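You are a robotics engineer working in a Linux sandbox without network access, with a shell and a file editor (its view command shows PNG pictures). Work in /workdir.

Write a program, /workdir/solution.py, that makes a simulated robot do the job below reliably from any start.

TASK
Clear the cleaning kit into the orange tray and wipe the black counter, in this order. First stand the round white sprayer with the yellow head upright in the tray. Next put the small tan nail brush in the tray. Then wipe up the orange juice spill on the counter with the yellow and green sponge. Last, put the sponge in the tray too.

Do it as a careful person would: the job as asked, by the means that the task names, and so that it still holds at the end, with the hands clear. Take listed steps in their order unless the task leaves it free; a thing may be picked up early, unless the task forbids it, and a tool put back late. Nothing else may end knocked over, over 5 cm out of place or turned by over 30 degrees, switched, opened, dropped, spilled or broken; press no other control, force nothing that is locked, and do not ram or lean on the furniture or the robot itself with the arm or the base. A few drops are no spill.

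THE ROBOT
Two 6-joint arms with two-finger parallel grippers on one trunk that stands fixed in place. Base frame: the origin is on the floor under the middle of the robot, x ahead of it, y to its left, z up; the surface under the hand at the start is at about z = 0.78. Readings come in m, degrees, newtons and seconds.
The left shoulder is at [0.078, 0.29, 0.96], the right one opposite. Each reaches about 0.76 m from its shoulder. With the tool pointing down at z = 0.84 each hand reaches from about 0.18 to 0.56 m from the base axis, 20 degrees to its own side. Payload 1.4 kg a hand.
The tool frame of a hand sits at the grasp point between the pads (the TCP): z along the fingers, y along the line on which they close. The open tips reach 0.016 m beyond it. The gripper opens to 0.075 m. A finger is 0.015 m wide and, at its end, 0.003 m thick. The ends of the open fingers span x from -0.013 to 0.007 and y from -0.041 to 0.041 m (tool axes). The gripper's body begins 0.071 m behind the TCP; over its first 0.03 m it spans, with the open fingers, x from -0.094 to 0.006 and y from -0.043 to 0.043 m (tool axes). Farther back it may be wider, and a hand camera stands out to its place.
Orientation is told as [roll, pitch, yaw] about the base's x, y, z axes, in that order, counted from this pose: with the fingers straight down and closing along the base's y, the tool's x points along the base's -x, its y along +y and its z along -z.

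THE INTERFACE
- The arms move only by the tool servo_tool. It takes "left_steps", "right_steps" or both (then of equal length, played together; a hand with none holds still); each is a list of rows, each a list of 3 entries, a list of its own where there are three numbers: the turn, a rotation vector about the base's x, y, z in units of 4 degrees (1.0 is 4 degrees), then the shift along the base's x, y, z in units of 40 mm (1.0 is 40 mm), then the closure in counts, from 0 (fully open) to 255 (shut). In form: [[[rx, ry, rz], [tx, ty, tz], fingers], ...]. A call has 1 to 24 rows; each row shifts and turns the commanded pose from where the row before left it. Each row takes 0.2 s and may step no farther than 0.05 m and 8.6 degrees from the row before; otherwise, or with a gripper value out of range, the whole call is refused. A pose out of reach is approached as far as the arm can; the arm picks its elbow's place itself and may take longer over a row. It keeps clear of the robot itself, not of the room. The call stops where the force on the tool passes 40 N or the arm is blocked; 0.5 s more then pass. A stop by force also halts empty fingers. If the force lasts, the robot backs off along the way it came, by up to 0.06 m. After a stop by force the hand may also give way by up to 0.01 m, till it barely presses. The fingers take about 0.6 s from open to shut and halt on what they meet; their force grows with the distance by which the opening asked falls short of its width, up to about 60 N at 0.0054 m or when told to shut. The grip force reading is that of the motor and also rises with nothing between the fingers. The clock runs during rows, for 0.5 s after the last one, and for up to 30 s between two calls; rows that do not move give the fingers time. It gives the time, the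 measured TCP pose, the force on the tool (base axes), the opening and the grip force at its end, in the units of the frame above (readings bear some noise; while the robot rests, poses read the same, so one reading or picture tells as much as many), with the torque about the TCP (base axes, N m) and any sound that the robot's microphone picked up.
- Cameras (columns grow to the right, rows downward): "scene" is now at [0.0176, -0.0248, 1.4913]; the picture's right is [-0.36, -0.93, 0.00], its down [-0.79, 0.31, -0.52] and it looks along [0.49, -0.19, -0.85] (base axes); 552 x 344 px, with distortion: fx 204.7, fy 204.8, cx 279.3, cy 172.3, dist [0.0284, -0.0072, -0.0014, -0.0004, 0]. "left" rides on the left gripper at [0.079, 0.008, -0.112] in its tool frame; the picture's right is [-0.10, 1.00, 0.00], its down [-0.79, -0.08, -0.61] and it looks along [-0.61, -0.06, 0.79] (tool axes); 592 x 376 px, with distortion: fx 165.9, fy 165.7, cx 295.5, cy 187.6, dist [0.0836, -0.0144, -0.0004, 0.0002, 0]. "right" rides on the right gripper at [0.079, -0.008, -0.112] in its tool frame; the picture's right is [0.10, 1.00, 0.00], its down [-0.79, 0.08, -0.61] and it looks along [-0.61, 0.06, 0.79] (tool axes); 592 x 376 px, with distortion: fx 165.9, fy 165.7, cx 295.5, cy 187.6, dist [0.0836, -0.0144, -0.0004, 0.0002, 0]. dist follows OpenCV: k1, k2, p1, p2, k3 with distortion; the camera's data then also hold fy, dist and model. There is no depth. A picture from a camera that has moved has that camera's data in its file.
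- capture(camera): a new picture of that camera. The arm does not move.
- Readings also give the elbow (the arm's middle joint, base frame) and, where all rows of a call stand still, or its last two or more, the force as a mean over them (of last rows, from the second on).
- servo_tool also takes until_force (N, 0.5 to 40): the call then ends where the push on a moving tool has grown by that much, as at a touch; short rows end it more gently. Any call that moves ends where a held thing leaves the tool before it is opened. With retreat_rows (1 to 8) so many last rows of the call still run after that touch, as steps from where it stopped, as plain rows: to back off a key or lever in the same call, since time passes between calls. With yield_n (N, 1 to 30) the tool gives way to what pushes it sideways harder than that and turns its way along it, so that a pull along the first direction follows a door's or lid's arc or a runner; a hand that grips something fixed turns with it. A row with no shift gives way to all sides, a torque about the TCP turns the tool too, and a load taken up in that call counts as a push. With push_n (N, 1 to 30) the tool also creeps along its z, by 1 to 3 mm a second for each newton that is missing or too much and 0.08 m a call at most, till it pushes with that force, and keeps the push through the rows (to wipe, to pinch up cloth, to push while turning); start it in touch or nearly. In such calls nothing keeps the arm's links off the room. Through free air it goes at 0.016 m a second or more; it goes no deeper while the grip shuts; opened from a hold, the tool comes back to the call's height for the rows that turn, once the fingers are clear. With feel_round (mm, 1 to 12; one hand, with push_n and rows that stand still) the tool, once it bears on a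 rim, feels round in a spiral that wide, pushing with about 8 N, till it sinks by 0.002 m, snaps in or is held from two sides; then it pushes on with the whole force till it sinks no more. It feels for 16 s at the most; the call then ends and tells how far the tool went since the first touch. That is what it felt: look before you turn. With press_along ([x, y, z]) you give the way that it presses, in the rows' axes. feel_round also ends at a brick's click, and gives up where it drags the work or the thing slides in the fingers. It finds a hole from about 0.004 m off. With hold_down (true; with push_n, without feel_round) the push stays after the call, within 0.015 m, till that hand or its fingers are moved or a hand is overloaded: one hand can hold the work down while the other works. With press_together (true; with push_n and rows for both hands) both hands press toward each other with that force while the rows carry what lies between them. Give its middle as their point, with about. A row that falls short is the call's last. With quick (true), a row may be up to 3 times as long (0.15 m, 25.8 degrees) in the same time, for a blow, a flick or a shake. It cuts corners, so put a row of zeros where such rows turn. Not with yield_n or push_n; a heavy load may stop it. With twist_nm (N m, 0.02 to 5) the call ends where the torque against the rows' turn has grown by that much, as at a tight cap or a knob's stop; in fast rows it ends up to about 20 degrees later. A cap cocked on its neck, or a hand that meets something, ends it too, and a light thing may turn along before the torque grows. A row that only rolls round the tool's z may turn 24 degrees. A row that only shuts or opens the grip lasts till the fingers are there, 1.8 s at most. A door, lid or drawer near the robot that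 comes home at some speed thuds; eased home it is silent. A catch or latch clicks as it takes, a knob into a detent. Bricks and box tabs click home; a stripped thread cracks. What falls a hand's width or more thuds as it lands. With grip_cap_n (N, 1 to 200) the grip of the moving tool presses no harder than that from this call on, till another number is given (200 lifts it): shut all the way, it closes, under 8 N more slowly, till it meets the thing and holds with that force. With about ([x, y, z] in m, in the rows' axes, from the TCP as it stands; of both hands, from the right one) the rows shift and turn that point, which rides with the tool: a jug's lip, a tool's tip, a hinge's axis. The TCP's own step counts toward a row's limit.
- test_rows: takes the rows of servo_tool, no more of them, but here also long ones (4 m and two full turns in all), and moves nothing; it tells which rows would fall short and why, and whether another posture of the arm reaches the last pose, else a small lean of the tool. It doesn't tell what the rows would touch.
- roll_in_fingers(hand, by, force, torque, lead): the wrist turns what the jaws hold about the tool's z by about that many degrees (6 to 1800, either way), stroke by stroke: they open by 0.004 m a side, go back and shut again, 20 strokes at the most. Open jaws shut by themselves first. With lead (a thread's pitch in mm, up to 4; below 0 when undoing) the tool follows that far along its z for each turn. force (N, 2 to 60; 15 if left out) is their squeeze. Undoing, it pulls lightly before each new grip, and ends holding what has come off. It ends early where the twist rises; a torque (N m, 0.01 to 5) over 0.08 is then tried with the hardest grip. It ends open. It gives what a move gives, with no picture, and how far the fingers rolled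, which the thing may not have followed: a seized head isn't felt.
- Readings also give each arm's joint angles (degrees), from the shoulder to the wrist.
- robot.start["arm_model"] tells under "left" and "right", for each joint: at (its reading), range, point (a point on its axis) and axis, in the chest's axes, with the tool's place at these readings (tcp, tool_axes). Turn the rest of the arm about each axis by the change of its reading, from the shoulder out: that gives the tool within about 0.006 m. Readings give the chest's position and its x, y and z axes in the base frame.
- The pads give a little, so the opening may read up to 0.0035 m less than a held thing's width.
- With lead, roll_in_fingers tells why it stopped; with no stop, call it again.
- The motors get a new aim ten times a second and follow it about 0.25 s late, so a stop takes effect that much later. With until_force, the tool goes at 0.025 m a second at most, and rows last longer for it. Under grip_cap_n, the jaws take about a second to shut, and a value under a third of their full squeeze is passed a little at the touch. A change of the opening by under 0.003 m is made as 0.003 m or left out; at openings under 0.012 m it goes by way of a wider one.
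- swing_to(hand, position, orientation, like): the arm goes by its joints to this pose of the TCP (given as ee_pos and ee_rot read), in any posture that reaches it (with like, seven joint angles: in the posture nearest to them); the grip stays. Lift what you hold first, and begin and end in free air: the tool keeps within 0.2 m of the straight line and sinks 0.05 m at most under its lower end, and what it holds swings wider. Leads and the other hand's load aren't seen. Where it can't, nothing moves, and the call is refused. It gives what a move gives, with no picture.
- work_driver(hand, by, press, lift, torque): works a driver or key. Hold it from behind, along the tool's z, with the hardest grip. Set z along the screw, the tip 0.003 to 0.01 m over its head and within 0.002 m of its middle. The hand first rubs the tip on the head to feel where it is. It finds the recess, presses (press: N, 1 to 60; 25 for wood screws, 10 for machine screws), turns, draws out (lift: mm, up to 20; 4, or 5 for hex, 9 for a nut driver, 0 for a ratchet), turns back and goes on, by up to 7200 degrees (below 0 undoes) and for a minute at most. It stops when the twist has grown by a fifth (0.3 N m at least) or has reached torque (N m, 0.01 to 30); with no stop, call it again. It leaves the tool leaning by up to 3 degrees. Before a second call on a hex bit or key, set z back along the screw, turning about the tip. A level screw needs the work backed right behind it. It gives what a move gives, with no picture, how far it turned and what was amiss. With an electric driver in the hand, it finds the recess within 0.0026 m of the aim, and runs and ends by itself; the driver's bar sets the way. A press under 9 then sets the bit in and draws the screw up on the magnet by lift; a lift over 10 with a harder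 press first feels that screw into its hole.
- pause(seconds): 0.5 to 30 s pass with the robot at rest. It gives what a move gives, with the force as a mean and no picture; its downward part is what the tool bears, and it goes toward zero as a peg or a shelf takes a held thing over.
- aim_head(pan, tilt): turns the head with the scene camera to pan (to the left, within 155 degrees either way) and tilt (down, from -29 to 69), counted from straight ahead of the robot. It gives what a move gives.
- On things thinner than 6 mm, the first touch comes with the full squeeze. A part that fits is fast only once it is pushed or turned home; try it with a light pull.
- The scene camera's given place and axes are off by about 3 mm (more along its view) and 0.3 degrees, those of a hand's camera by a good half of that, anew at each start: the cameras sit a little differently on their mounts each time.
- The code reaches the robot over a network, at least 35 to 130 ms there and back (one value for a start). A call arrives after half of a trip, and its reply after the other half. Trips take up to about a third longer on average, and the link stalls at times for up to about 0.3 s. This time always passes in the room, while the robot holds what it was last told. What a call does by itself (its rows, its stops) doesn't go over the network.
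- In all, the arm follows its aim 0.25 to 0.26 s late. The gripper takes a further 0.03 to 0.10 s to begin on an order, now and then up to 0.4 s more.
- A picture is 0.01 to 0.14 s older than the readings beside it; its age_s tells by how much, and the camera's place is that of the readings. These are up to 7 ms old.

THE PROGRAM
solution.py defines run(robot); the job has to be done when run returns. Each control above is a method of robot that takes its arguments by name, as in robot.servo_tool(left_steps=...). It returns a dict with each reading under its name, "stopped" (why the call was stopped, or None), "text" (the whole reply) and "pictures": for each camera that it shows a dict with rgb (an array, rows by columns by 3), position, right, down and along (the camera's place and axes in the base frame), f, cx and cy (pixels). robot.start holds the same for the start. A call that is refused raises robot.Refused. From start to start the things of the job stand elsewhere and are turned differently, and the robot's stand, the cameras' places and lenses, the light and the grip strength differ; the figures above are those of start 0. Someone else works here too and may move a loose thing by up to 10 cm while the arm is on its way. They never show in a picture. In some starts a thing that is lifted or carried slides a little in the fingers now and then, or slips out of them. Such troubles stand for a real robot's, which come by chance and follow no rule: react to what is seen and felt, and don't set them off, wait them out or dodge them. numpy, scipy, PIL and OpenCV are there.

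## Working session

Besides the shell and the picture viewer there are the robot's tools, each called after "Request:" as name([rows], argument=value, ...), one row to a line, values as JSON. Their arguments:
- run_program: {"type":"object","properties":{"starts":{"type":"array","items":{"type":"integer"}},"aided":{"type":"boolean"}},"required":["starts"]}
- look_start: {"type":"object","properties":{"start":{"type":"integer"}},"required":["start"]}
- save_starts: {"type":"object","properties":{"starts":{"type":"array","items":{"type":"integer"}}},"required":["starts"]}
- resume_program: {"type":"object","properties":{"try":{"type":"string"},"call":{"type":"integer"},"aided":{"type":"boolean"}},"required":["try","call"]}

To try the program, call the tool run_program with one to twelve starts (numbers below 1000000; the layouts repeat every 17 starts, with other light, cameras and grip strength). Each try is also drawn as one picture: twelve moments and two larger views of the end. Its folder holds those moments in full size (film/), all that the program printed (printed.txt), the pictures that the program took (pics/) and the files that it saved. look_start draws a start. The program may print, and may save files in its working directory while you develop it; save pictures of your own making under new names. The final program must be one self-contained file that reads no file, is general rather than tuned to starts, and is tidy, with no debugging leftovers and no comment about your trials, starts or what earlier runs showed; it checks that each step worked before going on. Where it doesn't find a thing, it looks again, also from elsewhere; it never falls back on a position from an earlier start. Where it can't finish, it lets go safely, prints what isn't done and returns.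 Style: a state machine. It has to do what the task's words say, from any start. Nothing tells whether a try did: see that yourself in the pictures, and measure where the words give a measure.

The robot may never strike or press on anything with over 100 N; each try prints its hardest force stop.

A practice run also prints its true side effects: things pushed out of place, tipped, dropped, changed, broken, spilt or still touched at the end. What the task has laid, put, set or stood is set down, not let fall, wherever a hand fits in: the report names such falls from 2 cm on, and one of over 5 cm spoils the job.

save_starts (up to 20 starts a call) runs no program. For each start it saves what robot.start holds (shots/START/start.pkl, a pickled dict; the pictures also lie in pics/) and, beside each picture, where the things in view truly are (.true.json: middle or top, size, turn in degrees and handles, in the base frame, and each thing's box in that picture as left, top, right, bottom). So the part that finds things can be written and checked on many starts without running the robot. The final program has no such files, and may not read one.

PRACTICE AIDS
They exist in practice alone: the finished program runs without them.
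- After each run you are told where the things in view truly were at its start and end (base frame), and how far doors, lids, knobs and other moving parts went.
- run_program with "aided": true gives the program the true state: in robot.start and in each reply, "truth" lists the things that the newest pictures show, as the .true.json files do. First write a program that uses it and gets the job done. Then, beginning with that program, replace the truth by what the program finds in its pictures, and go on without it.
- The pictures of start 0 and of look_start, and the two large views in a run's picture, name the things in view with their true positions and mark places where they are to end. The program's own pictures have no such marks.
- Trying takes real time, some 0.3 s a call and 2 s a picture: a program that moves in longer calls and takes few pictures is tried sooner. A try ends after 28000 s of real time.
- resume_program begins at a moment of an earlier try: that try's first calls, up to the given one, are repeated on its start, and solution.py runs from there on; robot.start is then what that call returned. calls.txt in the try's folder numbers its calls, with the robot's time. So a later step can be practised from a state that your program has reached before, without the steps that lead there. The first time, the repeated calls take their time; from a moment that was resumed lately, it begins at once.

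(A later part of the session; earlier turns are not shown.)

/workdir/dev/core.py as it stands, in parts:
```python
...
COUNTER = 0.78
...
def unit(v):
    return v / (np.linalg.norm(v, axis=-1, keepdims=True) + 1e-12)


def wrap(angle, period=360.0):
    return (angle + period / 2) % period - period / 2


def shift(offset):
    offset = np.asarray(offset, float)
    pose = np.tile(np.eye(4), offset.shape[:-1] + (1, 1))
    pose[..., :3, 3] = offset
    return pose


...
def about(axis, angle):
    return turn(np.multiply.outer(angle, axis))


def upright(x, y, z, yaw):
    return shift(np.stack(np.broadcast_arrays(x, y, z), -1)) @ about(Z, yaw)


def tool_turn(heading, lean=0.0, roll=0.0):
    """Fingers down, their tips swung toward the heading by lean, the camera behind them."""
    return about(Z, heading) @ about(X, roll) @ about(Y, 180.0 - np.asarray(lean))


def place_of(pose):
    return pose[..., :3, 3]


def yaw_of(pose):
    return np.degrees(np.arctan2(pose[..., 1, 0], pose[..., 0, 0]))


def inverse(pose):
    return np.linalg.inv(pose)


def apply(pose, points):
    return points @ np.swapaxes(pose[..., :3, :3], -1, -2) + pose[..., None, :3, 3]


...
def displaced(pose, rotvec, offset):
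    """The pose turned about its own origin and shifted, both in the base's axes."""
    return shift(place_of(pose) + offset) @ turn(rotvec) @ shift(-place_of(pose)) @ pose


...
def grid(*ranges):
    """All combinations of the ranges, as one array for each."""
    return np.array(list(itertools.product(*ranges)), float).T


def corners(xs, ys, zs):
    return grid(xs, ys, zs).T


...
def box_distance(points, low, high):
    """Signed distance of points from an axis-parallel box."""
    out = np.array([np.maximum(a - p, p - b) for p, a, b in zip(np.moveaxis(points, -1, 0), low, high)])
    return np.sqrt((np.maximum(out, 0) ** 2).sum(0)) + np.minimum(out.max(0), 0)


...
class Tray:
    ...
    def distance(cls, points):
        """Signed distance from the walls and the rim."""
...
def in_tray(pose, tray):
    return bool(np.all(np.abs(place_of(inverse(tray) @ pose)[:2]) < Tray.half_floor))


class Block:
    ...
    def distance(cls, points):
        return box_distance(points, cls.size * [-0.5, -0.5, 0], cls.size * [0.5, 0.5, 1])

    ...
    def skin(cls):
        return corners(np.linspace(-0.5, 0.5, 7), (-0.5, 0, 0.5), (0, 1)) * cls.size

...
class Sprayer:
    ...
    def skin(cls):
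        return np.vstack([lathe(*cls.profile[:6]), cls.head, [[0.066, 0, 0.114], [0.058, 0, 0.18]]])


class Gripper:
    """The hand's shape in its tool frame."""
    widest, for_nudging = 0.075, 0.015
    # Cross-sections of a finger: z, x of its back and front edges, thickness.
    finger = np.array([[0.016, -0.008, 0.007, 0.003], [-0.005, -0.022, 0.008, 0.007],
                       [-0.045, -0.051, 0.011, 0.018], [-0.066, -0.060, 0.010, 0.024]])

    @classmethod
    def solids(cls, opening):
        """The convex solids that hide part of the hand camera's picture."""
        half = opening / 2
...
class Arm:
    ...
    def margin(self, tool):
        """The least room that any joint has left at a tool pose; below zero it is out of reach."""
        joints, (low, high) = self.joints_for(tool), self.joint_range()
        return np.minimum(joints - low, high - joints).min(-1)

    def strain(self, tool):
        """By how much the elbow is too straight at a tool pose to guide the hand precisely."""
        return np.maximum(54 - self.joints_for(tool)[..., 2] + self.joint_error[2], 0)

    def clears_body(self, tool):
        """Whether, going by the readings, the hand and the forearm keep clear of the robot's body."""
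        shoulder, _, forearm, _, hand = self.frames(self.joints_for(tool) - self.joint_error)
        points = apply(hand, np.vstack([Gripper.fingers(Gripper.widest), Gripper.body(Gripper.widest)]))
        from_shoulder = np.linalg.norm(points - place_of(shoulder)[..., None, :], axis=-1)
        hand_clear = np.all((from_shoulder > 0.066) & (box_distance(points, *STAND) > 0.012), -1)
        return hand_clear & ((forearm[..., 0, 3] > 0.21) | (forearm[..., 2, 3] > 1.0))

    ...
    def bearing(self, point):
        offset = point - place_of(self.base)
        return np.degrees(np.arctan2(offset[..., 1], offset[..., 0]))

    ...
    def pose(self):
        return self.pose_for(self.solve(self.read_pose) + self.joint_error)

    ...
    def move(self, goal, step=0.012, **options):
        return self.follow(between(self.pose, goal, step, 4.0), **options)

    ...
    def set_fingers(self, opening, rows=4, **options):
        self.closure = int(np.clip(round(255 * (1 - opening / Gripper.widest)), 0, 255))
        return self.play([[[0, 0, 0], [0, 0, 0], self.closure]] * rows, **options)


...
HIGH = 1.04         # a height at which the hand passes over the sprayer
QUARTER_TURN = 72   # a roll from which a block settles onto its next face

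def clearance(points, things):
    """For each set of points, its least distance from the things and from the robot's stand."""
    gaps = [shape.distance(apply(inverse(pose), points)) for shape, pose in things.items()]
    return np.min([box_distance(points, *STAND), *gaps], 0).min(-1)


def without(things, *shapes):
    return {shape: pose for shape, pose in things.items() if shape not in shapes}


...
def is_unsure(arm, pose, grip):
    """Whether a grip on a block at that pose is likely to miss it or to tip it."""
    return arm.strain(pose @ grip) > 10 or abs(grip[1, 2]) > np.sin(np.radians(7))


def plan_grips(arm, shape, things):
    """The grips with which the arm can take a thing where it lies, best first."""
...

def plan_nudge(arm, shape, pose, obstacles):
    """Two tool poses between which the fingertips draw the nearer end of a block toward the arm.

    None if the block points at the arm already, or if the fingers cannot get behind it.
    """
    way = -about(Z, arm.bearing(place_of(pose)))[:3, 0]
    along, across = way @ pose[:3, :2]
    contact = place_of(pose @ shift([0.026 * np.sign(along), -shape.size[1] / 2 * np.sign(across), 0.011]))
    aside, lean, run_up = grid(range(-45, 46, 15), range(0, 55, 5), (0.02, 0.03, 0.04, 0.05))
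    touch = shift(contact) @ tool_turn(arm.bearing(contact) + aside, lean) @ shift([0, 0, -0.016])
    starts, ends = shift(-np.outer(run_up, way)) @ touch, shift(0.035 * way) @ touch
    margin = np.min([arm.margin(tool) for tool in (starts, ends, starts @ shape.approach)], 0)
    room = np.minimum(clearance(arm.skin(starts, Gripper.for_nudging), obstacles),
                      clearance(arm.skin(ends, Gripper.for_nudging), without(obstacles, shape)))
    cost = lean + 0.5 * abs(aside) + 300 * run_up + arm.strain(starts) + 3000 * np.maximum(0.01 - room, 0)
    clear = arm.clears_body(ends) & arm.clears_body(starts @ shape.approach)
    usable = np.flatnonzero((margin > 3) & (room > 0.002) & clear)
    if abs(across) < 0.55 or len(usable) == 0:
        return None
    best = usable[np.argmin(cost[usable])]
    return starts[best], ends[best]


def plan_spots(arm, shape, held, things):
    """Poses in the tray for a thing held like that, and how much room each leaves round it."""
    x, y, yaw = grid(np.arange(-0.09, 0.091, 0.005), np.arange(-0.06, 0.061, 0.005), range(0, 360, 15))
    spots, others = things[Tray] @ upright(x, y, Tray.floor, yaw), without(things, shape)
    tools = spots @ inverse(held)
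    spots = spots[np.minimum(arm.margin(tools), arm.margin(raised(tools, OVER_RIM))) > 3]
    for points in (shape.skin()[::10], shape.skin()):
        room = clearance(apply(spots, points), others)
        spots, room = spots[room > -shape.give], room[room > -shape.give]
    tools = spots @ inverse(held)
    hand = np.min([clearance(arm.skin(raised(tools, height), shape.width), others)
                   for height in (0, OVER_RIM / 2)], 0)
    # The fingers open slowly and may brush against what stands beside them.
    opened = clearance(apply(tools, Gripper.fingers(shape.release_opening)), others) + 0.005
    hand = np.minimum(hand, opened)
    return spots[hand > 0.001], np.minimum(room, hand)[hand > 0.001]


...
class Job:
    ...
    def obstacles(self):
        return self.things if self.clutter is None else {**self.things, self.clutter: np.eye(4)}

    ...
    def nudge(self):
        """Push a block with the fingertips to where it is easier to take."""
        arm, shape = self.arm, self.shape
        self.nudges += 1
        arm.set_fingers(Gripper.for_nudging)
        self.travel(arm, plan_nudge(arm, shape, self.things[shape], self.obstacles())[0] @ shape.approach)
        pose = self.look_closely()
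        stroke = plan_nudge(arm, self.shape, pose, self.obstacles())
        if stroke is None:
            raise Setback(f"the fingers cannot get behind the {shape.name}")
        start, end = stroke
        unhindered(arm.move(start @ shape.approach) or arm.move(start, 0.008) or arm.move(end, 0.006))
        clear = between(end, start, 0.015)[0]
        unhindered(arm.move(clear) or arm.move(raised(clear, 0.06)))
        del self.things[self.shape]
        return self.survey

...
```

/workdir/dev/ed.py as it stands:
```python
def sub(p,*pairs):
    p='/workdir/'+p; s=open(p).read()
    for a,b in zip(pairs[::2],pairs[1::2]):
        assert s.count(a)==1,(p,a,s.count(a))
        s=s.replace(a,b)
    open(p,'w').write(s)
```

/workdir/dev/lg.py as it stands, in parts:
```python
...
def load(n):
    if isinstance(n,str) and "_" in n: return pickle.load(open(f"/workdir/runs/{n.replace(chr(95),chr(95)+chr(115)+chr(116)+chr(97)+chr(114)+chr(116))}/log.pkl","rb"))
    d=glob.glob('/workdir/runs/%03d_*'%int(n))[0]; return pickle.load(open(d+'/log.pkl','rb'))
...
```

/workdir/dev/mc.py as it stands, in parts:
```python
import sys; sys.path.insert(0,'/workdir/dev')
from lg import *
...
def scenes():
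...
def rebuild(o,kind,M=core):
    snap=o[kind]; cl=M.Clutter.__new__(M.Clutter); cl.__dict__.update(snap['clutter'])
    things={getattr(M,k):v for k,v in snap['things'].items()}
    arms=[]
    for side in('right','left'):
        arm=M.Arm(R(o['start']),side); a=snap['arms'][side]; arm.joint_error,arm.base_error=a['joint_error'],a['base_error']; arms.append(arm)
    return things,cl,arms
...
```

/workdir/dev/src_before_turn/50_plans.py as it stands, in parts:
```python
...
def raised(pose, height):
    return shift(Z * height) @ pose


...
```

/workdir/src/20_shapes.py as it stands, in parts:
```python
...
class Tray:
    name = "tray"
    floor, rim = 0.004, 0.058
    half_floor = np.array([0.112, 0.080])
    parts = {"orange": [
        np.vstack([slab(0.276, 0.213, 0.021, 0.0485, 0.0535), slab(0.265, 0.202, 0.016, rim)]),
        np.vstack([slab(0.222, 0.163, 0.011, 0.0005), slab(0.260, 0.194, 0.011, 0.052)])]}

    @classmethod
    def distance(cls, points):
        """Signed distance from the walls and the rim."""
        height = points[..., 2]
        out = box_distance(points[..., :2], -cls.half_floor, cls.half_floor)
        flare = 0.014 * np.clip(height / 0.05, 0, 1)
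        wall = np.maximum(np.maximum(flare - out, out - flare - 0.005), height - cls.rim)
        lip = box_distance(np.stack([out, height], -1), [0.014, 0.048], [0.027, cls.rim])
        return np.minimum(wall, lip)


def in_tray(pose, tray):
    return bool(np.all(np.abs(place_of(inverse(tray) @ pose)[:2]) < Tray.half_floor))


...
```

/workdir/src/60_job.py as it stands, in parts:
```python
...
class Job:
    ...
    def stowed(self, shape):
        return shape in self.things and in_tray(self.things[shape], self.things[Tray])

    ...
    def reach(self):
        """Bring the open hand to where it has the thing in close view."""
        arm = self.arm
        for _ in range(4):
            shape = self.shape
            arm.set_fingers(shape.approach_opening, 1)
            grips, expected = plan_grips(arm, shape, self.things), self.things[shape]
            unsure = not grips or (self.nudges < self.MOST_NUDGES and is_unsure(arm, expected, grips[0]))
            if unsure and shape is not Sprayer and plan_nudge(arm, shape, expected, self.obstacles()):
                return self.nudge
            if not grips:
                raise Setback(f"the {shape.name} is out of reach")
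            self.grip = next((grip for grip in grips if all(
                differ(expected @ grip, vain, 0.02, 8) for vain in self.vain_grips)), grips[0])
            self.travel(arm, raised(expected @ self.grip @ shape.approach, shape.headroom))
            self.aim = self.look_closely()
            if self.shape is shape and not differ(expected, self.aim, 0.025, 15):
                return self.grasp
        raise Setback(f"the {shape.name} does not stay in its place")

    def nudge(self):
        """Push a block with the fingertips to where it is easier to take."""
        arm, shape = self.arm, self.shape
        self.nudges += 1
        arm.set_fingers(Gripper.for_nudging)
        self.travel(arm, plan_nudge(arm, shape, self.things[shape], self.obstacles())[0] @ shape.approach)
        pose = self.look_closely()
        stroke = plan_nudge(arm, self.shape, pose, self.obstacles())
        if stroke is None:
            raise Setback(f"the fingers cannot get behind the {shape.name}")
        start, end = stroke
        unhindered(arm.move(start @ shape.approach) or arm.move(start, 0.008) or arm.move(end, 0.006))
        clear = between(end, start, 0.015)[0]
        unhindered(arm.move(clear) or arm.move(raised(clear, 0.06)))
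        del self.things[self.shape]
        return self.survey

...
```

```bash
cd /workdir; cp -r src /tmp/src_before_nudge; cp dev/core.py dev/core_old.py; python3 - <<'E'
import sys; sys.path.insert(0,'/workdir/dev')
from ed import sub
s=open('src/50_plans.py').read()
a=s.index('def plan_nudge'); b=s.index('def plan_spots')
new='''def pushes_of(shape):
    """The places at which fingertips can push a block, in its frame, each with x along the push."""
    length, width, _ = shape.size / 2
    places = upright(*np.transpose([(-0.028, -width, 0.011, 90), (0.028, -width, 0.011, 90),
                                    (-length, 0, 0.011, 0)]))
    turns, slants = grid((0, 180), (-36, -18, 0, 18, 36))
    return np.concatenate([about(Z, turns) @ place @ about(Z, slants) for place in places])


def pushed(pose, pushes):
    """Where each push takes a block, which turns the more the farther from its middle it is pushed."""
    step, poses = (pose @ pushes)[:, :3, 0] * (STROKE + 0.01) / 4, pose
    for _ in range(4):
        lever = place_of(poses @ pushes - poses) * [1, 1, 0]
        spin = np.cross(lever, step) / ((lever ** 2).sum(-1, keepdims=True) + 0.025 ** 2)
        poses = displaced(poses @ pushes, np.degrees(spin), step) @ inverse(pushes)
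    return poses


def hardship(arm, shape, pose, tray):
    """How hard a block is to take: close along the tray, or far off and crosswise to the arm."""
    halves = apply(inverse(tray) @ pose, corners((-0.02, 0.02), (0,), (Tray.rim,)))
    finger_room = Tray.distance(halves).max(-1) - shape.size[1] / 2
    offset = place_of(pose - arm.base)[..., :2]
    stretch = np.linalg.norm(offset, axis=-1) + 0.2 * np.abs((unit(offset) * pose[..., :2, 1]).sum(-1))
    return 2 * np.maximum(0.04 - finger_room, 0) + np.maximum(stretch - 0.64, 0)


def plan_push(arm, shape, push, obstacles):
    """Two tool poses between which the fingertips make a push; None if they cannot get there."""
    contact, way = place_of(push), push[:3, 0]
    aside, lean, roll, run_up = grid(range(-45, 46, 15), range(0, 55, 10), (-24, -12, 0, 12, 24),
                                     (0.006, 0.012, 0.02, 0.03, 0.045))
    touch = shift(contact) @ tool_turn(arm.bearing(contact) + aside, lean, roll) @ shift([0, 0, -0.016])
    starts, ends = shift(-np.outer(run_up, way)) @ touch, shift(STROKE * way) @ touch
    cost = lean + abs(roll) + 0.5 * abs(aside) + 300 * run_up + arm.strain(starts)
    usable = np.min([arm.margin(tool) for tool in (starts, ends, starts @ shape.approach)], 0) > 3
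    starts, ends, cost = starts[usable], ends[usable], cost[usable]
    room = np.minimum(clearance(arm.skin(starts, 0.0), obstacles),
                      clearance(arm.skin(ends, 0.0), without(obstacles, shape)))
    usable = (room > 0.002) & arm.clears_body(ends) & arm.clears_body(starts @ shape.approach)
    if not usable.any():
        return None
    best = np.argmin((cost + 6000 * np.maximum(0.01 - room, 0))[usable])
    return starts[usable][best], ends[usable][best]


def plan_nudge(arm, shape, pose, obstacles):
    """The push that does most to make a block on the counter easier to take; None if none does."""
    tray, pushes = obstacles[Tray], pushes_of(shape)
    results = pushed(pose, pushes)
    gain = hardship(arm, shape, pose, tray) - hardship(arm, shape, results, tray)
    room = clearance(apply(np.concatenate([[pose], results]), shape.skin()), without(obstacles, shape, Tray))
    off_edge = place_of(results)[:, 0] > min(pose[0, 3] - 0.005, tray[0, 3] - 0.05)
    useful = (gain > 0.015) & off_edge & (room[1:] > min(room[0], 0) - 0.003) & (not in_tray(pose, tray))
    strokes = (plan_push(arm, shape, pose @ pushes[k], obstacles) for k in np.argsort(-gain) if useful[k])
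    return next(filter(None, strokes), None)


'''
s=s[:a]+new+s[b:]
open('src/50_plans.py','w').write(s)
sub('src/50_plans.py',"QUARTER_TURN = 72 ","STROKE = 0.035      # the length of a push with the fingertips\nQUARTER_TURN = 72 ")
sub('src/20_shapes.py',"widest, for_nudging = 0.075, 0.015","widest = 0.075")
sub('src/60_job.py',"arm.set_fingers(Gripper.for_nudging)","arm.set_fingers(0.0)")
E
python3 dev/build.py core
cat > dev/t71.py <<'E'
import sys; sys.path.insert(0,'/workdir/dev')
from mc import *
S=scenes(); bad=pickle.load(open('/workdir/dev/bad.pkl','rb'))
last={}
_pp=core.plan_push
def pp(arm,shape,push,obs):
    last['push']=push; return _pp(arm,shape,push,obs)
core.plan_push=pp
def desc(arm,tool):
    z=tool[:3,2]; h=np.degrees(np.arctan2(-tool[1,0],-tool[0,0])); return 'lean %.0f roll %.0f'%(np.degrees(np.arctan2(-tool[2,0]*-1,-tool[2,2])),np.degrees(np.arcsin(tool[2,1])))
for L,kind,r,q in bad+[(15,'Brush','x',upright(.36,.133,COUNTER,20))]:
    if sys.argv[1:] and r not in sys.argv[1:]: continue
    things,cl,arms=rebuild(S[L],kind); shape=getattr(core,kind); line='%2d %s %-9s (%.3f %.3f %4.0f) gap %.3f:'%(L,kind[:3],r,*q[:2,3],wrap(yaw_of(q),180),Tray.distance(apply(inverse(things[Tray])@q,shape.skin())).min())
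    t=time.time()
    for step in range(5):
        T={**things,shape:q}
        able=[a for a in arms if plan_grips(a,shape,T)]
        arm=min(able or arms,key=lambda a:np.linalg.norm(place_of(q)-place_of(a.base)))
        g=plan_grips(arm,shape,T)
        if g and not is_unsure(arm,q,g[0]): line+=' GOOD'; break
        n=plan_nudge(arm,shape,q,{**T,cl:np.eye(4)})
        if not n: line+=' UNSURE' if g else ' NONE'; break
        p=inverse(q)@last['push']; room=clearance(arm.skin(n[0],0.),{**T,cl:np.eye(4)})
        line+=' [%s sl %.0f %s rm %.0f]'%('end' if abs(p[1,3])<.001 else 'side',wrap(yaw_of(p),90),desc(arm,n[0]),1000*room)
        q=pushed(q,p[None])[0]
        out=unit(place_of(q-things[Tray]))
        while Tray.distance(apply(inverse(things[Tray])@q,shape.skin())).min()<0: q=shift(.001*out)@q
    print(line,'%.1fs'%(time.time()-t),flush=True)
E
time python3 dev/t71.py
```

```text
 0 Bru unsure    (0.501 0.101   20) gap 0.020: [side sl -0 lean -0 roll -24 rm 2] GOOD 0.5s
 0 Bru none      (0.442 0.081    2) gap 0.017: [side sl -18 lean -0 roll 0 rm 3] GOOD 0.4s
 0 Spo unsure    (0.741 0.198  -11) gap 0.168: UNSURE 0.1s
 1 Spo unsure    (0.667 0.235  -53) gap 0.130: [side sl 0 lean -50 roll 0 rm 11] GOOD 0.2s
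 2 Spo none      (0.693 0.212  -87) gap 0.112: [side sl -36 lean -50 roll 0 rm 10] [side sl 0 lean -50 roll 0 rm 7] UNSURE 0.2s
 2 Spo nudge     (0.589 0.269  -84) gap 0.113: [side sl -18 lean -40 roll 0 rm 9] GOOD 0.2s
 2 Spo unsure    (0.606 0.158   61) gap 0.026: [side sl 36 lean -40 roll 0 rm 5] GOOD 0.2s
 2 Spo nudge     (0.569 0.159   89) gap 0.017: [side sl -36 lean -30 roll 0 rm 11] GOOD 0.2s
 2 Spo unsure    (0.662 0.257   59) gap 0.135: [side sl 18 lean -50 roll 12 rm 5] GOOD 0.1s
 2 Spo none      (0.685 0.181   79) gap 0.084: [side sl 36 lean -40 roll 0 rm 10] [side sl 18 lean -50 roll 12 rm 11] GOOD 0.3s
 2 Spo nudge     (0.589 0.197   76) gap 0.051: [side sl 18 lean -40 roll 0 rm 10] GOOD 0.2s
 2 Spo nudge     (0.631 0.238  -88) gap 0.094: [side sl -18 lean -50 roll 0 rm 2] GOOD 0.1s
 2 Spo none      (0.613 0.138   71) gap 0.014: [side sl 36 lean -30 roll 0 rm 16] GOOD 0.2s
 2 Spo nudge     (0.615 0.240   82) gap 0.095: [side sl 18 lean -40 roll 0 rm 10] GOOD 0.2s
 2 Spo none      (0.664 0.220  -84) gap 0.097: [side sl -36 lean -40 roll 0 rm 18] GOOD 0.2s
 2 Spo nudge     (0.573 0.167   68) gap 0.023: [side sl 18 lean -40 roll 0 rm 9] GOOD 0.2s
 2 Spo unsure    (0.609 0.150   60) gap 0.023: [side sl 36 lean -30 roll 0 rm 15] [side sl -18 lean -10 roll -24 rm 2] GOOD 0.4s
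 2 Spo unsure    (0.596 0.131   57) gap 0.007: [side sl 36 lean -30 roll 0 rm 15] GOOD 0.2s
 2 Spo none      (0.670 0.183   70) gap 0.074: [side sl 36 lean -40 roll 0 rm 10] [side sl -0 lean -50 roll 0 rm 15] GOOD 0.3s
 2 Spo none      (0.682 0.244   79) gap 0.126: [end sl 36 lean -50 roll 0 rm 11] [side sl 18 lean -50 roll -12 rm 3] GOOD 0.2s
 2 Spo nudge     (0.611 0.152  -88) gap 0.018: [side sl -36 lean -40 roll -12 rm 6] GOOD 0.1s
 2 Spo nudge     (0.591 0.177  -84) gap 0.026: [side sl -36 lean -30 roll -12 rm 10] GOOD 0.2s
 2 Spo none      (0.691 0.198  -86) gap 0.103: [side sl -36 lean -50 roll 0 rm 10] [side sl 0 lean -50 roll 0 rm 4] GOOD 0.2s
 2 Spo unsure    (0.667 0.170   40) gap 0.073: [side sl 36 lean -50 roll 0 rm 10] GOOD 0.2s
 2 Spo none      (0.674 0.184   81) gap 0.077: [side sl -36 lean -40 roll 0 rm 10] [side sl -18 lean -50 roll 12 rm 3] GOOD 0.3s
 3 Spo onlynudge (0.637 0.215   81) gap 0.170: [side sl 18 lean -50 roll 0 rm 2] GOOD 0.1s
 4 Spo unsure    (0.749 0.345   22) gap 0.217: [end sl 18 lean -40 roll 0 rm 12] UNSURE 0.2s
 4 Spo unsure    (0.747 0.278  -42) gap 0.189: [side sl -18 lean -50 roll 0 rm 14] UNSURE 0.2s
 4 Spo unsure    (0.761 0.250  -42) gap 0.183: [side sl 0 lean -50 roll 0 rm 2] GOOD 0.1s
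 4 Spo unsure    (0.725 0.270  -39) gap 0.165: [end sl -36 lean -50 roll 0 rm 5] GOOD 0.1s
 4 Spo unsure    (0.767 0.308    5) gap 0.205: UNSURE 0.1s
 5 Bru none      (0.348 0.110    4) gap 0.018: [side sl -36 lean -20 roll 0 rm 12] GOOD 0.4s
 5 Bru unsure    (0.332 0.117   33) gap 0.027: [side sl -36 lean -0 roll 24 rm 13] GOOD 0.5s
 5 Bru onlynudge (0.341 0.102   40) gap 0.014: [side sl -18 lean -0 roll -12 rm 4] GOOD 0.9s
 5 Bru none      (0.342 0.108   27) gap 0.018: [side sl -36 lean -10 roll 24 rm 11] GOOD 0.5s
 5 Spo unsure    (0.703 0.147  -42) gap 0.152: [side sl -0 lean -50 roll 0 rm 11] GOOD 0.1s
 5 Spo none      (0.672 0.223  -82) gap 0.164: [side sl -36 lean -40 roll 0 rm 17] GOOD 0.2s
 5 Spo unsure    (0.668 0.133  -68) gap 0.119: [side sl -36 lean -50 roll 0 rm 2] GOOD 0.1s
 5 Spo unsure    (0.702 0.176  -73) gap 0.164: [side sl 0 lean -50 roll -12 rm 4] GOOD 0.1s
 5 Spo nudge     (0.667 0.180  -81) gap 0.131: [side sl -18 lean -50 roll 0 rm 2] GOOD 0.1s
 5 Spo unsure    (0.671 0.210  -77) gap 0.155: [side sl -18 lean -50 roll 0 rm 2] GOOD 0.1s
 6 Bru unsure    (0.367 0.232   17) gap 0.019: [side sl -36 lean -0 roll -12 rm 3] GOOD 1.2s
 6 Bru none      (0.352 0.223   11) gap 0.017: [side sl -18 lean -0 roll 0 rm 2] GOOD 0.4s
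 6 Bru none      (0.360 0.220   20) gap 0.012: [side sl -18 lean -0 roll 0 rm 9] GOOD 0.4s
 6 Spo nudge     (0.600 0.310  -83) gap 0.123: [side sl -18 lean -40 roll 0 rm 10] GOOD 0.2s
 6 Spo none      (0.506 0.209  -41) gap 0.016: [side sl -36 lean -20 roll -24 rm 2] GOOD 0.3s
 6 Spo nudge     (0.601 0.308  -74) gap 0.127: [side sl -36 lean -40 roll 0 rm 4] GOOD 0.2s
 6 Spo onlynudge (0.639 0.221   74) gap 0.118: [side sl 18 lean -50 roll 0 rm 2] GOOD 0.1s
 6 Spo nudge     (0.608 0.295  -87) gap 0.121: [side sl 0 lean -40 roll -12 rm 9] GOOD 0.2s
 6 Spo unsure    (0.626 0.259  -73) gap 0.134: [side sl -36 lean -30 roll 0 rm 14] GOOD 0.3s
 6 Spo nudge     (0.627 0.317  -86) gap 0.148: [side sl -18 lean -50 roll 0 rm 2] GOOD 0.1s
 6 Spo nudge     (0.611 0.301  -86) gap 0.126: [side sl -18 lean -50 roll -24 rm 3] GOOD 0.2s
 6 Spo unsure    (0.614 0.295   74) gap 0.120: [side sl 18 lean -30 roll 12 rm 4] GOOD 0.2s
 6 Spo nudge     (0.587 0.287   86) gap 0.095: [side sl 18 lean -40 roll 0 rm 10] GOOD 0.2s
 8 Spo none      (0.672 0.172   64) gap 0.168: [side sl 18 lean -50 roll 0 rm 2] GOOD 0.1s
10 Spo unsure    (0.728 0.244   42) gap 0.173: [side sl 36 lean -50 roll -24 rm 11] GOOD 0.1s
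10 Spo unsure    (0.729 0.155    4) gap 0.117: UNSURE 0.0s
10 Spo nudge     (0.678 0.268   41) gap 0.153: [side sl 18 lean -50 roll 24 rm 10] GOOD 0.1s
10 Spo unsure    (0.662 0.211   36) gap 0.100: [side sl 18 lean -40 roll 0 rm 10] GOOD 0.1s
10 Spo none      (0.767 0.177   20) gap 0.168: NONE 0.1s
10 Spo none      (0.768 0.189   12) gap 0.169: NONE 0.1s
10 Spo unsure    (0.720 0.261   43) gap 0.179: [side sl 18 lean -50 roll 24 rm 5] GOOD 0.1s
10 Spo unsure    (0.716 0.252   49) gap 0.171: [side sl 18 lean -50 roll 24 rm 4] GOOD 0.1s
10 Spo unsure    (0.713 0.261   34) gap 0.169: [side sl 36 lean -50 roll 12 rm 5] GOOD 0.1s
10 Spo none      (0.783 0.196   50) gap 0.182: [end sl 18 lean -50 roll -24 rm 10] NONE 0.1s
10 Spo none      (0.777 0.198   50) gap 0.179: [end sl 36 lean -50 roll 12 rm 13] NONE 0.1s
10 Spo unsure    (0.746 0.164  -17) gap 0.135: UNSURE 0.0s
10 Spo unsure    (0.752 0.176  -22) gap 0.147: UNSURE 0.1s
10 Spo unsure    (0.751 0.157   15) gap 0.145: UNSURE 0.1s
10 Spo unsure    (0.731 0.243   13) gap 0.165: [side sl -18 lean -50 roll 0 rm 6] [side sl 36 lean -50 roll -12 rm 6] GOOD 0.2s
10 Spo none      (0.774 0.183  -17) gap 0.168: NONE 0.1s
11 Spo unsure    (0.488 0.158    9) gap 0.018: [side sl -36 lean -20 roll 0 rm 2] GOOD 0.3s
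11 Spo unsure    (0.642 0.177   28) gap 0.096: [side sl 36 lean -40 roll 12 rm 13] GOOD 0.2s
11 Spo unsure    (0.642 0.160   26) gap 0.087: [end sl 36 lean -30 roll 0 rm 4] GOOD 0.3s
11 Spo none      (0.499 0.138   -6) gap 0.008: [side sl -36 lean -0 roll 0 rm 5] GOOD 0.3s
12 Spo unsure    (0.522 0.157   11) gap 0.017: [side sl 18 lean -20 roll 0 rm 6] GOOD 0.7s
12 Spo none      (0.518 0.147   -7) gap 0.017: [side sl 18 lean -0 roll -24 rm 3] GOOD 0.6s
13 Bru none      (0.410 0.178  -10) gap 0.006: [side sl 0 lean -30 roll -24 rm 3] GOOD 0.4s
13 Bru onlynudge (0.370 0.160   39) gap 0.007: [side sl -18 lean -20 roll 24 rm 2] GOOD 0.4s
13 Bru onlynudge (0.367 0.166   52) gap 0.014: [end sl 0 lean -30 roll 0 rm 13] GOOD 0.5s
13 Spo unsure    (0.635 0.222   40) gap 0.047: [side sl 0 lean -30 roll -12 rm 2] GOOD 0.2s
13 Spo unsure    (0.673 0.217   17) gap 0.065: [end sl 36 lean -50 roll 12 rm 2] GOOD 0.1s
13 Spo unsure    (0.708 0.235   35) gap 0.110: [side sl 18 lean -50 roll 12 rm 11] GOOD 0.1s
13 Spo none      (0.573 0.201   -0) gap 0.019: [side sl -18 lean -10 roll 0 rm 4] GOOD 0.4s
13 Spo unsure    (0.638 0.211   42) gap 0.043: [side sl 18 lean -30 roll 0 rm 19] GOOD 0.3s
13 Spo unsure    (0.705 0.216  -31) gap 0.097: [end sl -36 lean -40 roll 0 rm 17] GOOD 0.2s
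15 Bru none      (0.349 0.134   34) gap 0.009: [side sl -36 lean -0 roll -24 rm 2] GOOD 0.7s
15 Bru unsure    (0.359 0.140  -16) gap 0.014: [side sl -36 lean -20 roll 0 rm 9] GOOD 0.4s
15 Bru none      (0.378 0.136  -19) gap 0.010: [side sl -18 lean -10 roll -12 rm 2] GOOD 0.4s
15 Spo unsure    (0.623 0.172   48) gap 0.077: [side sl 18 lean -20 roll -24 rm 3] GOOD 0.2s
16 Bru none      (0.449 0.128   -8) gap 0.007: [side sl -0 lean -0 roll 0 rm 5] GOOD 0.4s
16 Spo unsure    (0.727 0.302   13) gap 0.192: UNSURE 0.0s
16 Spo nudge     (0.669 0.177   44) gap 0.070: [side sl 36 lean -40 roll 12 rm 3] GOOD 0.1s
16 Spo unsure    (0.731 0.293   44) gap 0.195: [end sl 36 lean -40 roll 0 rm 17] GOOD 0.1s
15 Bru x         (0.360 0.133   20) gap 0.011: [side sl 0 lean -0 roll 0 rm 8] GOOD 1.1s
real	0m28.551s
user	0m26.808s
sys	0m1.293s
```

```bash
cd /workdir; python3 - <<'E'
import sys; sys.path.insert(0,'/workdir/dev')
from ed import sub
s=open('src/50_plans.py').read()
a=s.index('def hardship'); b=s.index('def plan_spots')
new='''def hardship(arm, shape, pose, tray):
    """How hard a block is to take: close along the tray, or far off and crosswise to the arm."""
    halves = apply(inverse(tray) @ pose, corners((-0.02, 0.02), (0,), (0,)))
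    finger_room = Tray.beside(halves).max(-1) - Tray.brim - shape.size[1] / 2
    offset = place_of(pose - arm.base)[..., :2]
    stretch = np.linalg.norm(offset, axis=-1) + 0.2 * np.abs((unit(offset) * pose[..., :2, 1]).sum(-1))
    return 2 * np.maximum(0.04 - finger_room, 0) + np.maximum(stretch - 0.64, 0)


def useful_pushes(arm, shape, pose, obstacles):
    """The pushes that make a block easier to take and drive it into nothing, each with its gain."""
    tray, pushes = obstacles[Tray], pushes_of(shape)
    results, contacts = pushed(pose, pushes), inverse(tray) @ pose @ pushes
    gain = hardship(arm, shape, pose, tray) - hardship(arm, shape, results, tray)
    points, others = apply(results, shape.skin()), without(obstacles, shape, Tray)
    free = clearance(points, others) > min(clearance(apply(pose, shape.skin()), others), 0) - 0.003
    off_tray = ((Tray.beside(apply(inverse(tray), points)).min(-1) > Tray.brim / 2)
                | (Tray.beside(place_of(contacts @ shift(0.01 * X))) > Tray.beside(place_of(contacts))))
    off_edge = place_of(results)[:, 0] > min(pose[0, 3] - 0.005, tray[0, 3] - 0.05)
    useful = (gain > 0.015) & free & off_tray & off_edge
    return zip(pose @ pushes[useful], gain[useful])


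def plan_nudge(arm, shape, pose, obstacles):
    """Two tool poses between which the shut fingers push a block to where it is easier to take.

    None if no push helps, or if the fingers cannot get behind it.
    """
    aside, lean, roll, run_up = grid(range(-45, 46, 15), range(0, 55, 10), (-24, -12, 0, 12, 24),
                                     (0.007, 0.012, 0.02, 0.03, 0.045))
    effort = lean / 2 + abs(roll) + abs(aside) / 2 + 300 * run_up
    best, best_cost = None, np.inf
    for push, gain in useful_pushes(arm, shape, pose, obstacles):
        contact, way = place_of(push), push[:3, 0]
        touch = shift(contact) @ tool_turn(arm.bearing(contact) + aside, lean, roll) @ shift(-0.016 * Z)
        starts, ends = shift(-np.outer(run_up, way)) @ touch, shift(STROKE * way) @ touch
        reached = np.min([arm.margin(tool) for tool in (starts, ends, starts @ shape.approach)], 0) > 3
        starts, ends = starts[reached], ends[reached]
        room = np.minimum(clearance(arm.skin(starts, 0.0), obstacles),
                          clearance(arm.skin(ends, 0.0), without(obstacles, shape)))
        cost = effort[reached] + arm.strain(starts) + 6000 * np.maximum(0.01 - room, 0) - 1500 * gain
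        cost[(room < 0.002) | ~arm.clears_body(ends) | ~arm.clears_body(starts @ shape.approach)] = np.inf
        if len(cost) and cost.min() < best_cost:
            best, best_cost = (starts[cost.argmin()], ends[cost.argmin()]), cost.min()
    return best


'''
s=s[:a]+new+s[b:]
open('src/50_plans.py','w').write(s)
sub('src/20_shapes.py',"""    floor, rim = 0.004, 0.058
""","""    floor, rim = 0.004, 0.058
    brim = 0.027   # how far the rim reaches out beyond the floor
""","""    @classmethod
    def distance(cls, points):
        \"\"\"Signed distance from the walls and the rim.\"\"\"
        height = points[..., 2]
        out = box_distance(points[..., :2], -cls.half_floor, cls.half_floor)
""","""    @classmethod
    def beside(cls, points):
        \"\"\"Signed distance from the floor's outline, as seen from above.\"\"\"
        return box_distance(points[..., :2], -cls.half_floor, cls.half_floor)

    @classmethod
    def distance(cls, points):
        \"\"\"Signed distance from the walls and the rim.\"\"\"
        out, height = cls.beside(points), points[..., 2]
""","[0.027, cls.rim]","[cls.brim, cls.rim]","""    return bool(np.all(np.abs(place_of(inverse(tray) @ pose)[:2]) < Tray.half_floor))""","""    return bool(Tray.beside(place_of(inverse(tray) @ pose)) < 0)""")
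sub('src/60_job.py',"""            if unsure and shape is not Sprayer and plan_nudge(arm, shape, expected, self.obstacles()):
""","""            loose = shape is not Sprayer and not self.stowed(shape)
            if unsure and loose and plan_nudge(arm, shape, expected, self.obstacles()):
""","arm.move(raised(clear, 0.06))","arm.move(clear @ shape.approach)")
s=open('dev/t71.py').read()
s=s.replace("""_pp=core.plan_push
def pp(arm,shape,push,obs):
    last['push']=push; return _pp(arm,shape,push,obs)
core.plan_push=pp
""","")
s=s.replace("p=inverse(q)@last['push'];","P=q@pushes_of(shape); p=pushes_of(shape)[np.argmin(np.linalg.norm(place_of(P@shift(STROKE*X))-place_of(n[1]@shift(.016*Z)),axis=1))];")
s=s.replace("'lean %.0f roll %.0f'","'l%.0f r%.0f'").replace("-tool[2,0]*-1","-tool[2,0]")
s=s.replace("""' [%s sl %.0f %s rm %.0f]'%('end' if abs(p[1,3])<.001 else 'side',""","""' [(%.0f %.0f) to %.0f sl %.0f %s rm %.0f]'%(*(1000*place_of(q@p-q)[:2]),yaw_of(q@p),""")
open('dev/t71.py','w').write(s)
E
python3 dev/build.py core; time python3 dev/t71.py none x onlynudge nudge
```

```text
 0 Bru none      (0.442 0.081    2) gap 0.017: [(-27 -19) to 92 sl -0 l0 r0 rm 4] GOOD 2.0s
 2 Spo none      (0.693 0.212  -87) gap 0.112: [(-31 -29) to -33 sl -36 l50 r0 rm 10] [(-34 32) to -80 sl -36 l40 r0 rm 17] GOOD 0.4s
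 2 Spo nudge     (0.589 0.269  -84) gap 0.113: [(29 31) to 168 sl -18 l40 r0 rm 9] GOOD 1.6s
 2 Spo nudge     (0.569 0.159   89) gap 0.017: [(32 28) to 143 sl -36 l30 r0 rm 11] GOOD 1.1s
 2 Spo none      (0.685 0.181   79) gap 0.084: [(-26 33) to 25 sl 36 l40 r0 rm 10] [(4 42) to -55 sl -0 l50 r0 rm 14] GOOD 0.4s
 2 Spo nudge     (0.589 0.197   76) gap 0.051: [(25 -35) to -176 sl 18 l40 r0 rm 10] GOOD 1.4s
 2 Spo nudge     (0.631 0.238  -88) gap 0.094: [(-31 -29) to -34 sl -36 l30 r0 rm 15] GOOD 1.0s
 2 Spo none      (0.613 0.138   71) gap 0.014: [(-21 37) to 17 sl 36 l30 r0 rm 16] GOOD 0.4s
 2 Spo nudge     (0.615 0.240   82) gap 0.095: [(28 -32) to -170 sl 18 l40 r0 rm 10] GOOD 1.2s
 2 Spo none      (0.664 0.220  -84) gap 0.097: [(-29 -31) to -30 sl -36 l40 r0 rm 18] GOOD 0.6s
 2 Spo nudge     (0.573 0.167   68) gap 0.023: [(-19 38) to 14 sl 36 l20 r0 rm 11] GOOD 1.4s
 2 Spo none      (0.670 0.183   70) gap 0.074: [(-20 37) to 16 sl 36 l40 r0 rm 10] [(11 41) to -64 sl -0 l50 r0 rm 15] GOOD 0.6s
 2 Spo none      (0.682 0.244   79) gap 0.126: [(-9 -46) to 115 sl 36 l50 r0 rm 11] [(5 -42) to 157 sl 18 l50 r-12 rm 3] GOOD 0.4s
 2 Spo nudge     (0.611 0.152  -88) gap 0.018: [(-31 -29) to -16 sl -18 l30 r0 rm 10] GOOD 0.7s
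 2 Spo nudge     (0.591 0.177  -84) gap 0.026: [(-29 -31) to -30 sl -36 l30 r0 rm 15] GOOD 1.0s
 2 Spo none      (0.691 0.198  -86) gap 0.103: [(-30 -30) to -32 sl -36 l50 r0 rm 10] [(-35 31) to -78 sl -36 l40 r0 rm 18] GOOD 0.3s
 2 Spo none      (0.674 0.184   81) gap 0.077: [(-36 -23) to -45 sl -36 l40 r0 rm 10] [(-10 -41) to 17 sl -18 l50 r0 rm 12] GOOD 0.6s
 3 Spo onlynudge (0.637 0.215   81) gap 0.170: [(27 -33) to -171 sl 18 l50 r0 rm 2] GOOD 0.2s
 5 Bru none      (0.348 0.110    4) gap 0.018: [(-27 -20) to 58 sl -36 l20 r0 rm 12] GOOD 1.3s
 5 Bru onlynudge (0.341 0.102   40) gap 0.014: [(-36 -31) to 58 sl 18 l20 r0 rm 12] GOOD 1.7s
 5 Bru none      (0.342 0.108   27) gap 0.018: [(-42 -22) to 27 sl 0 l20 r0 rm 13] GOOD 1.8s
 5 Spo none      (0.672 0.223  -82) gap 0.164: [(-28 -32) to -28 sl -36 l40 r0 rm 17] GOOD 0.6s
 5 Spo nudge     (0.667 0.180  -81) gap 0.131: [(-27 -33) to -27 sl -36 l40 r0 rm 17] GOOD 0.7s
 6 Bru none      (0.352 0.223   11) gap 0.017: [(-24 -23) to 101 sl -0 l0 r0 rm 3] GOOD 1.8s
 6 Bru none      (0.360 0.220   20) gap 0.012: [(-20 -26) to 92 sl -18 l0 r0 rm 9] GOOD 2.2s
 6 Spo nudge     (0.600 0.310  -83) gap 0.123: [(28 32) to 169 sl -18 l40 r0 rm 10] GOOD 1.0s
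 6 Spo none      (0.506 0.209  -41) gap 0.016: [(-0 -43) to 85 sl 36 l0 r-24 rm 8] GOOD 1.6s
 6 Spo nudge     (0.601 0.308  -74) gap 0.127: [(-23 -36) to -20 sl -36 l20 r0 rm 11] GOOD 1.0s
 6 Spo onlynudge (0.639 0.221   74) gap 0.118: [(-23 36) to 2 sl 18 l30 r0 rm 10] GOOD 0.5s
 6 Spo nudge     (0.608 0.295  -87) gap 0.121: [(-31 -30) to -33 sl -36 l20 r0 rm 12] GOOD 0.9s
 6 Spo nudge     (0.627 0.317  -86) gap 0.148: [(30 30) to -158 sl 18 l40 r0 rm 10] GOOD 0.5s
 6 Spo nudge     (0.611 0.301  -86) gap 0.126: [(30 30) to -176 sl 0 l40 r0 rm 11] GOOD 0.8s
 6 Spo nudge     (0.587 0.287   86) gap 0.095: [(30 -30) to -166 sl 18 l40 r0 rm 10] GOOD 1.6s
 8 Spo none      (0.672 0.172   64) gap 0.168: [(16 -39) to 172 sl 18 l50 r0 rm 2] GOOD 0.3s
10 Spo nudge     (0.678 0.268   41) gap 0.153: [(-0 -43) to 149 sl 18 l50 r24 rm 10] GOOD 0.4s
10 Spo none      (0.767 0.177   20) gap 0.168: NONE 0.1s
10 Spo none      (0.768 0.189   12) gap 0.169: NONE 0.0s
10 Spo none      (0.783 0.196   50) gap 0.182: [(-30 -36) to 68 sl 18 l50 r-24 rm 10] NONE 0.1s
10 Spo none      (0.777 0.198   50) gap 0.179: [(-30 -36) to 86 sl 36 l50 r12 rm 13] NONE 0.1s
10 Spo none      (0.774 0.183  -17) gap 0.168: NONE 0.0s
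11 Spo none      (0.499 0.138   -6) gap 0.008: [(-31 -29) to 48 sl -36 l10 r0 rm 6] GOOD 1.8s
12 Spo none      (0.518 0.147   -7) gap 0.017: [(-47 6) to -25 sl -18 l10 r0 rm 10] GOOD 1.9s
13 Bru none      (0.410 0.178  -10) gap 0.006: [(24 -23) to 80 sl 0 l10 r0 rm 12] GOOD 1.2s
13 Bru onlynudge (0.370 0.160   39) gap 0.007: [(33 4) to 111 sl -18 l0 r0 rm 8] GOOD 1.3s
13 Bru onlynudge (0.367 0.166   52) gap 0.014: [(-30 -37) to 52 sl 0 l30 r0 rm 13] GOOD 1.5s
13 Spo none      (0.573 0.201   -0) gap 0.019: [(-47 0) to -0 sl 0 l10 r0 rm 11] GOOD 1.6s
15 Bru none      (0.349 0.134   34) gap 0.009: [(-39 -27) to 52 sl 18 l30 r0 rm 11] GOOD 1.7s
15 Bru none      (0.378 0.136  -19) gap 0.010: [(21 -26) to 71 sl 0 l0 r0 rm 9] GOOD 1.2s
16 Bru none      (0.449 0.128   -8) gap 0.007: [(25 -22) to 100 sl 18 l10 r0 rm 14] GOOD 1.6s
16 Spo nudge     (0.669 0.177   44) gap 0.070: [(-2 42) to -10 sl 36 l40 r0 rm 17] GOOD 0.6s
15 Bru x         (0.360 0.133   20) gap 0.011: [(-20 -26) to 110 sl 0 l0 r0 rm 8] GOOD 1.7s
real	0m52.970s
user	0m48.732s
sys	0m4.276s
```

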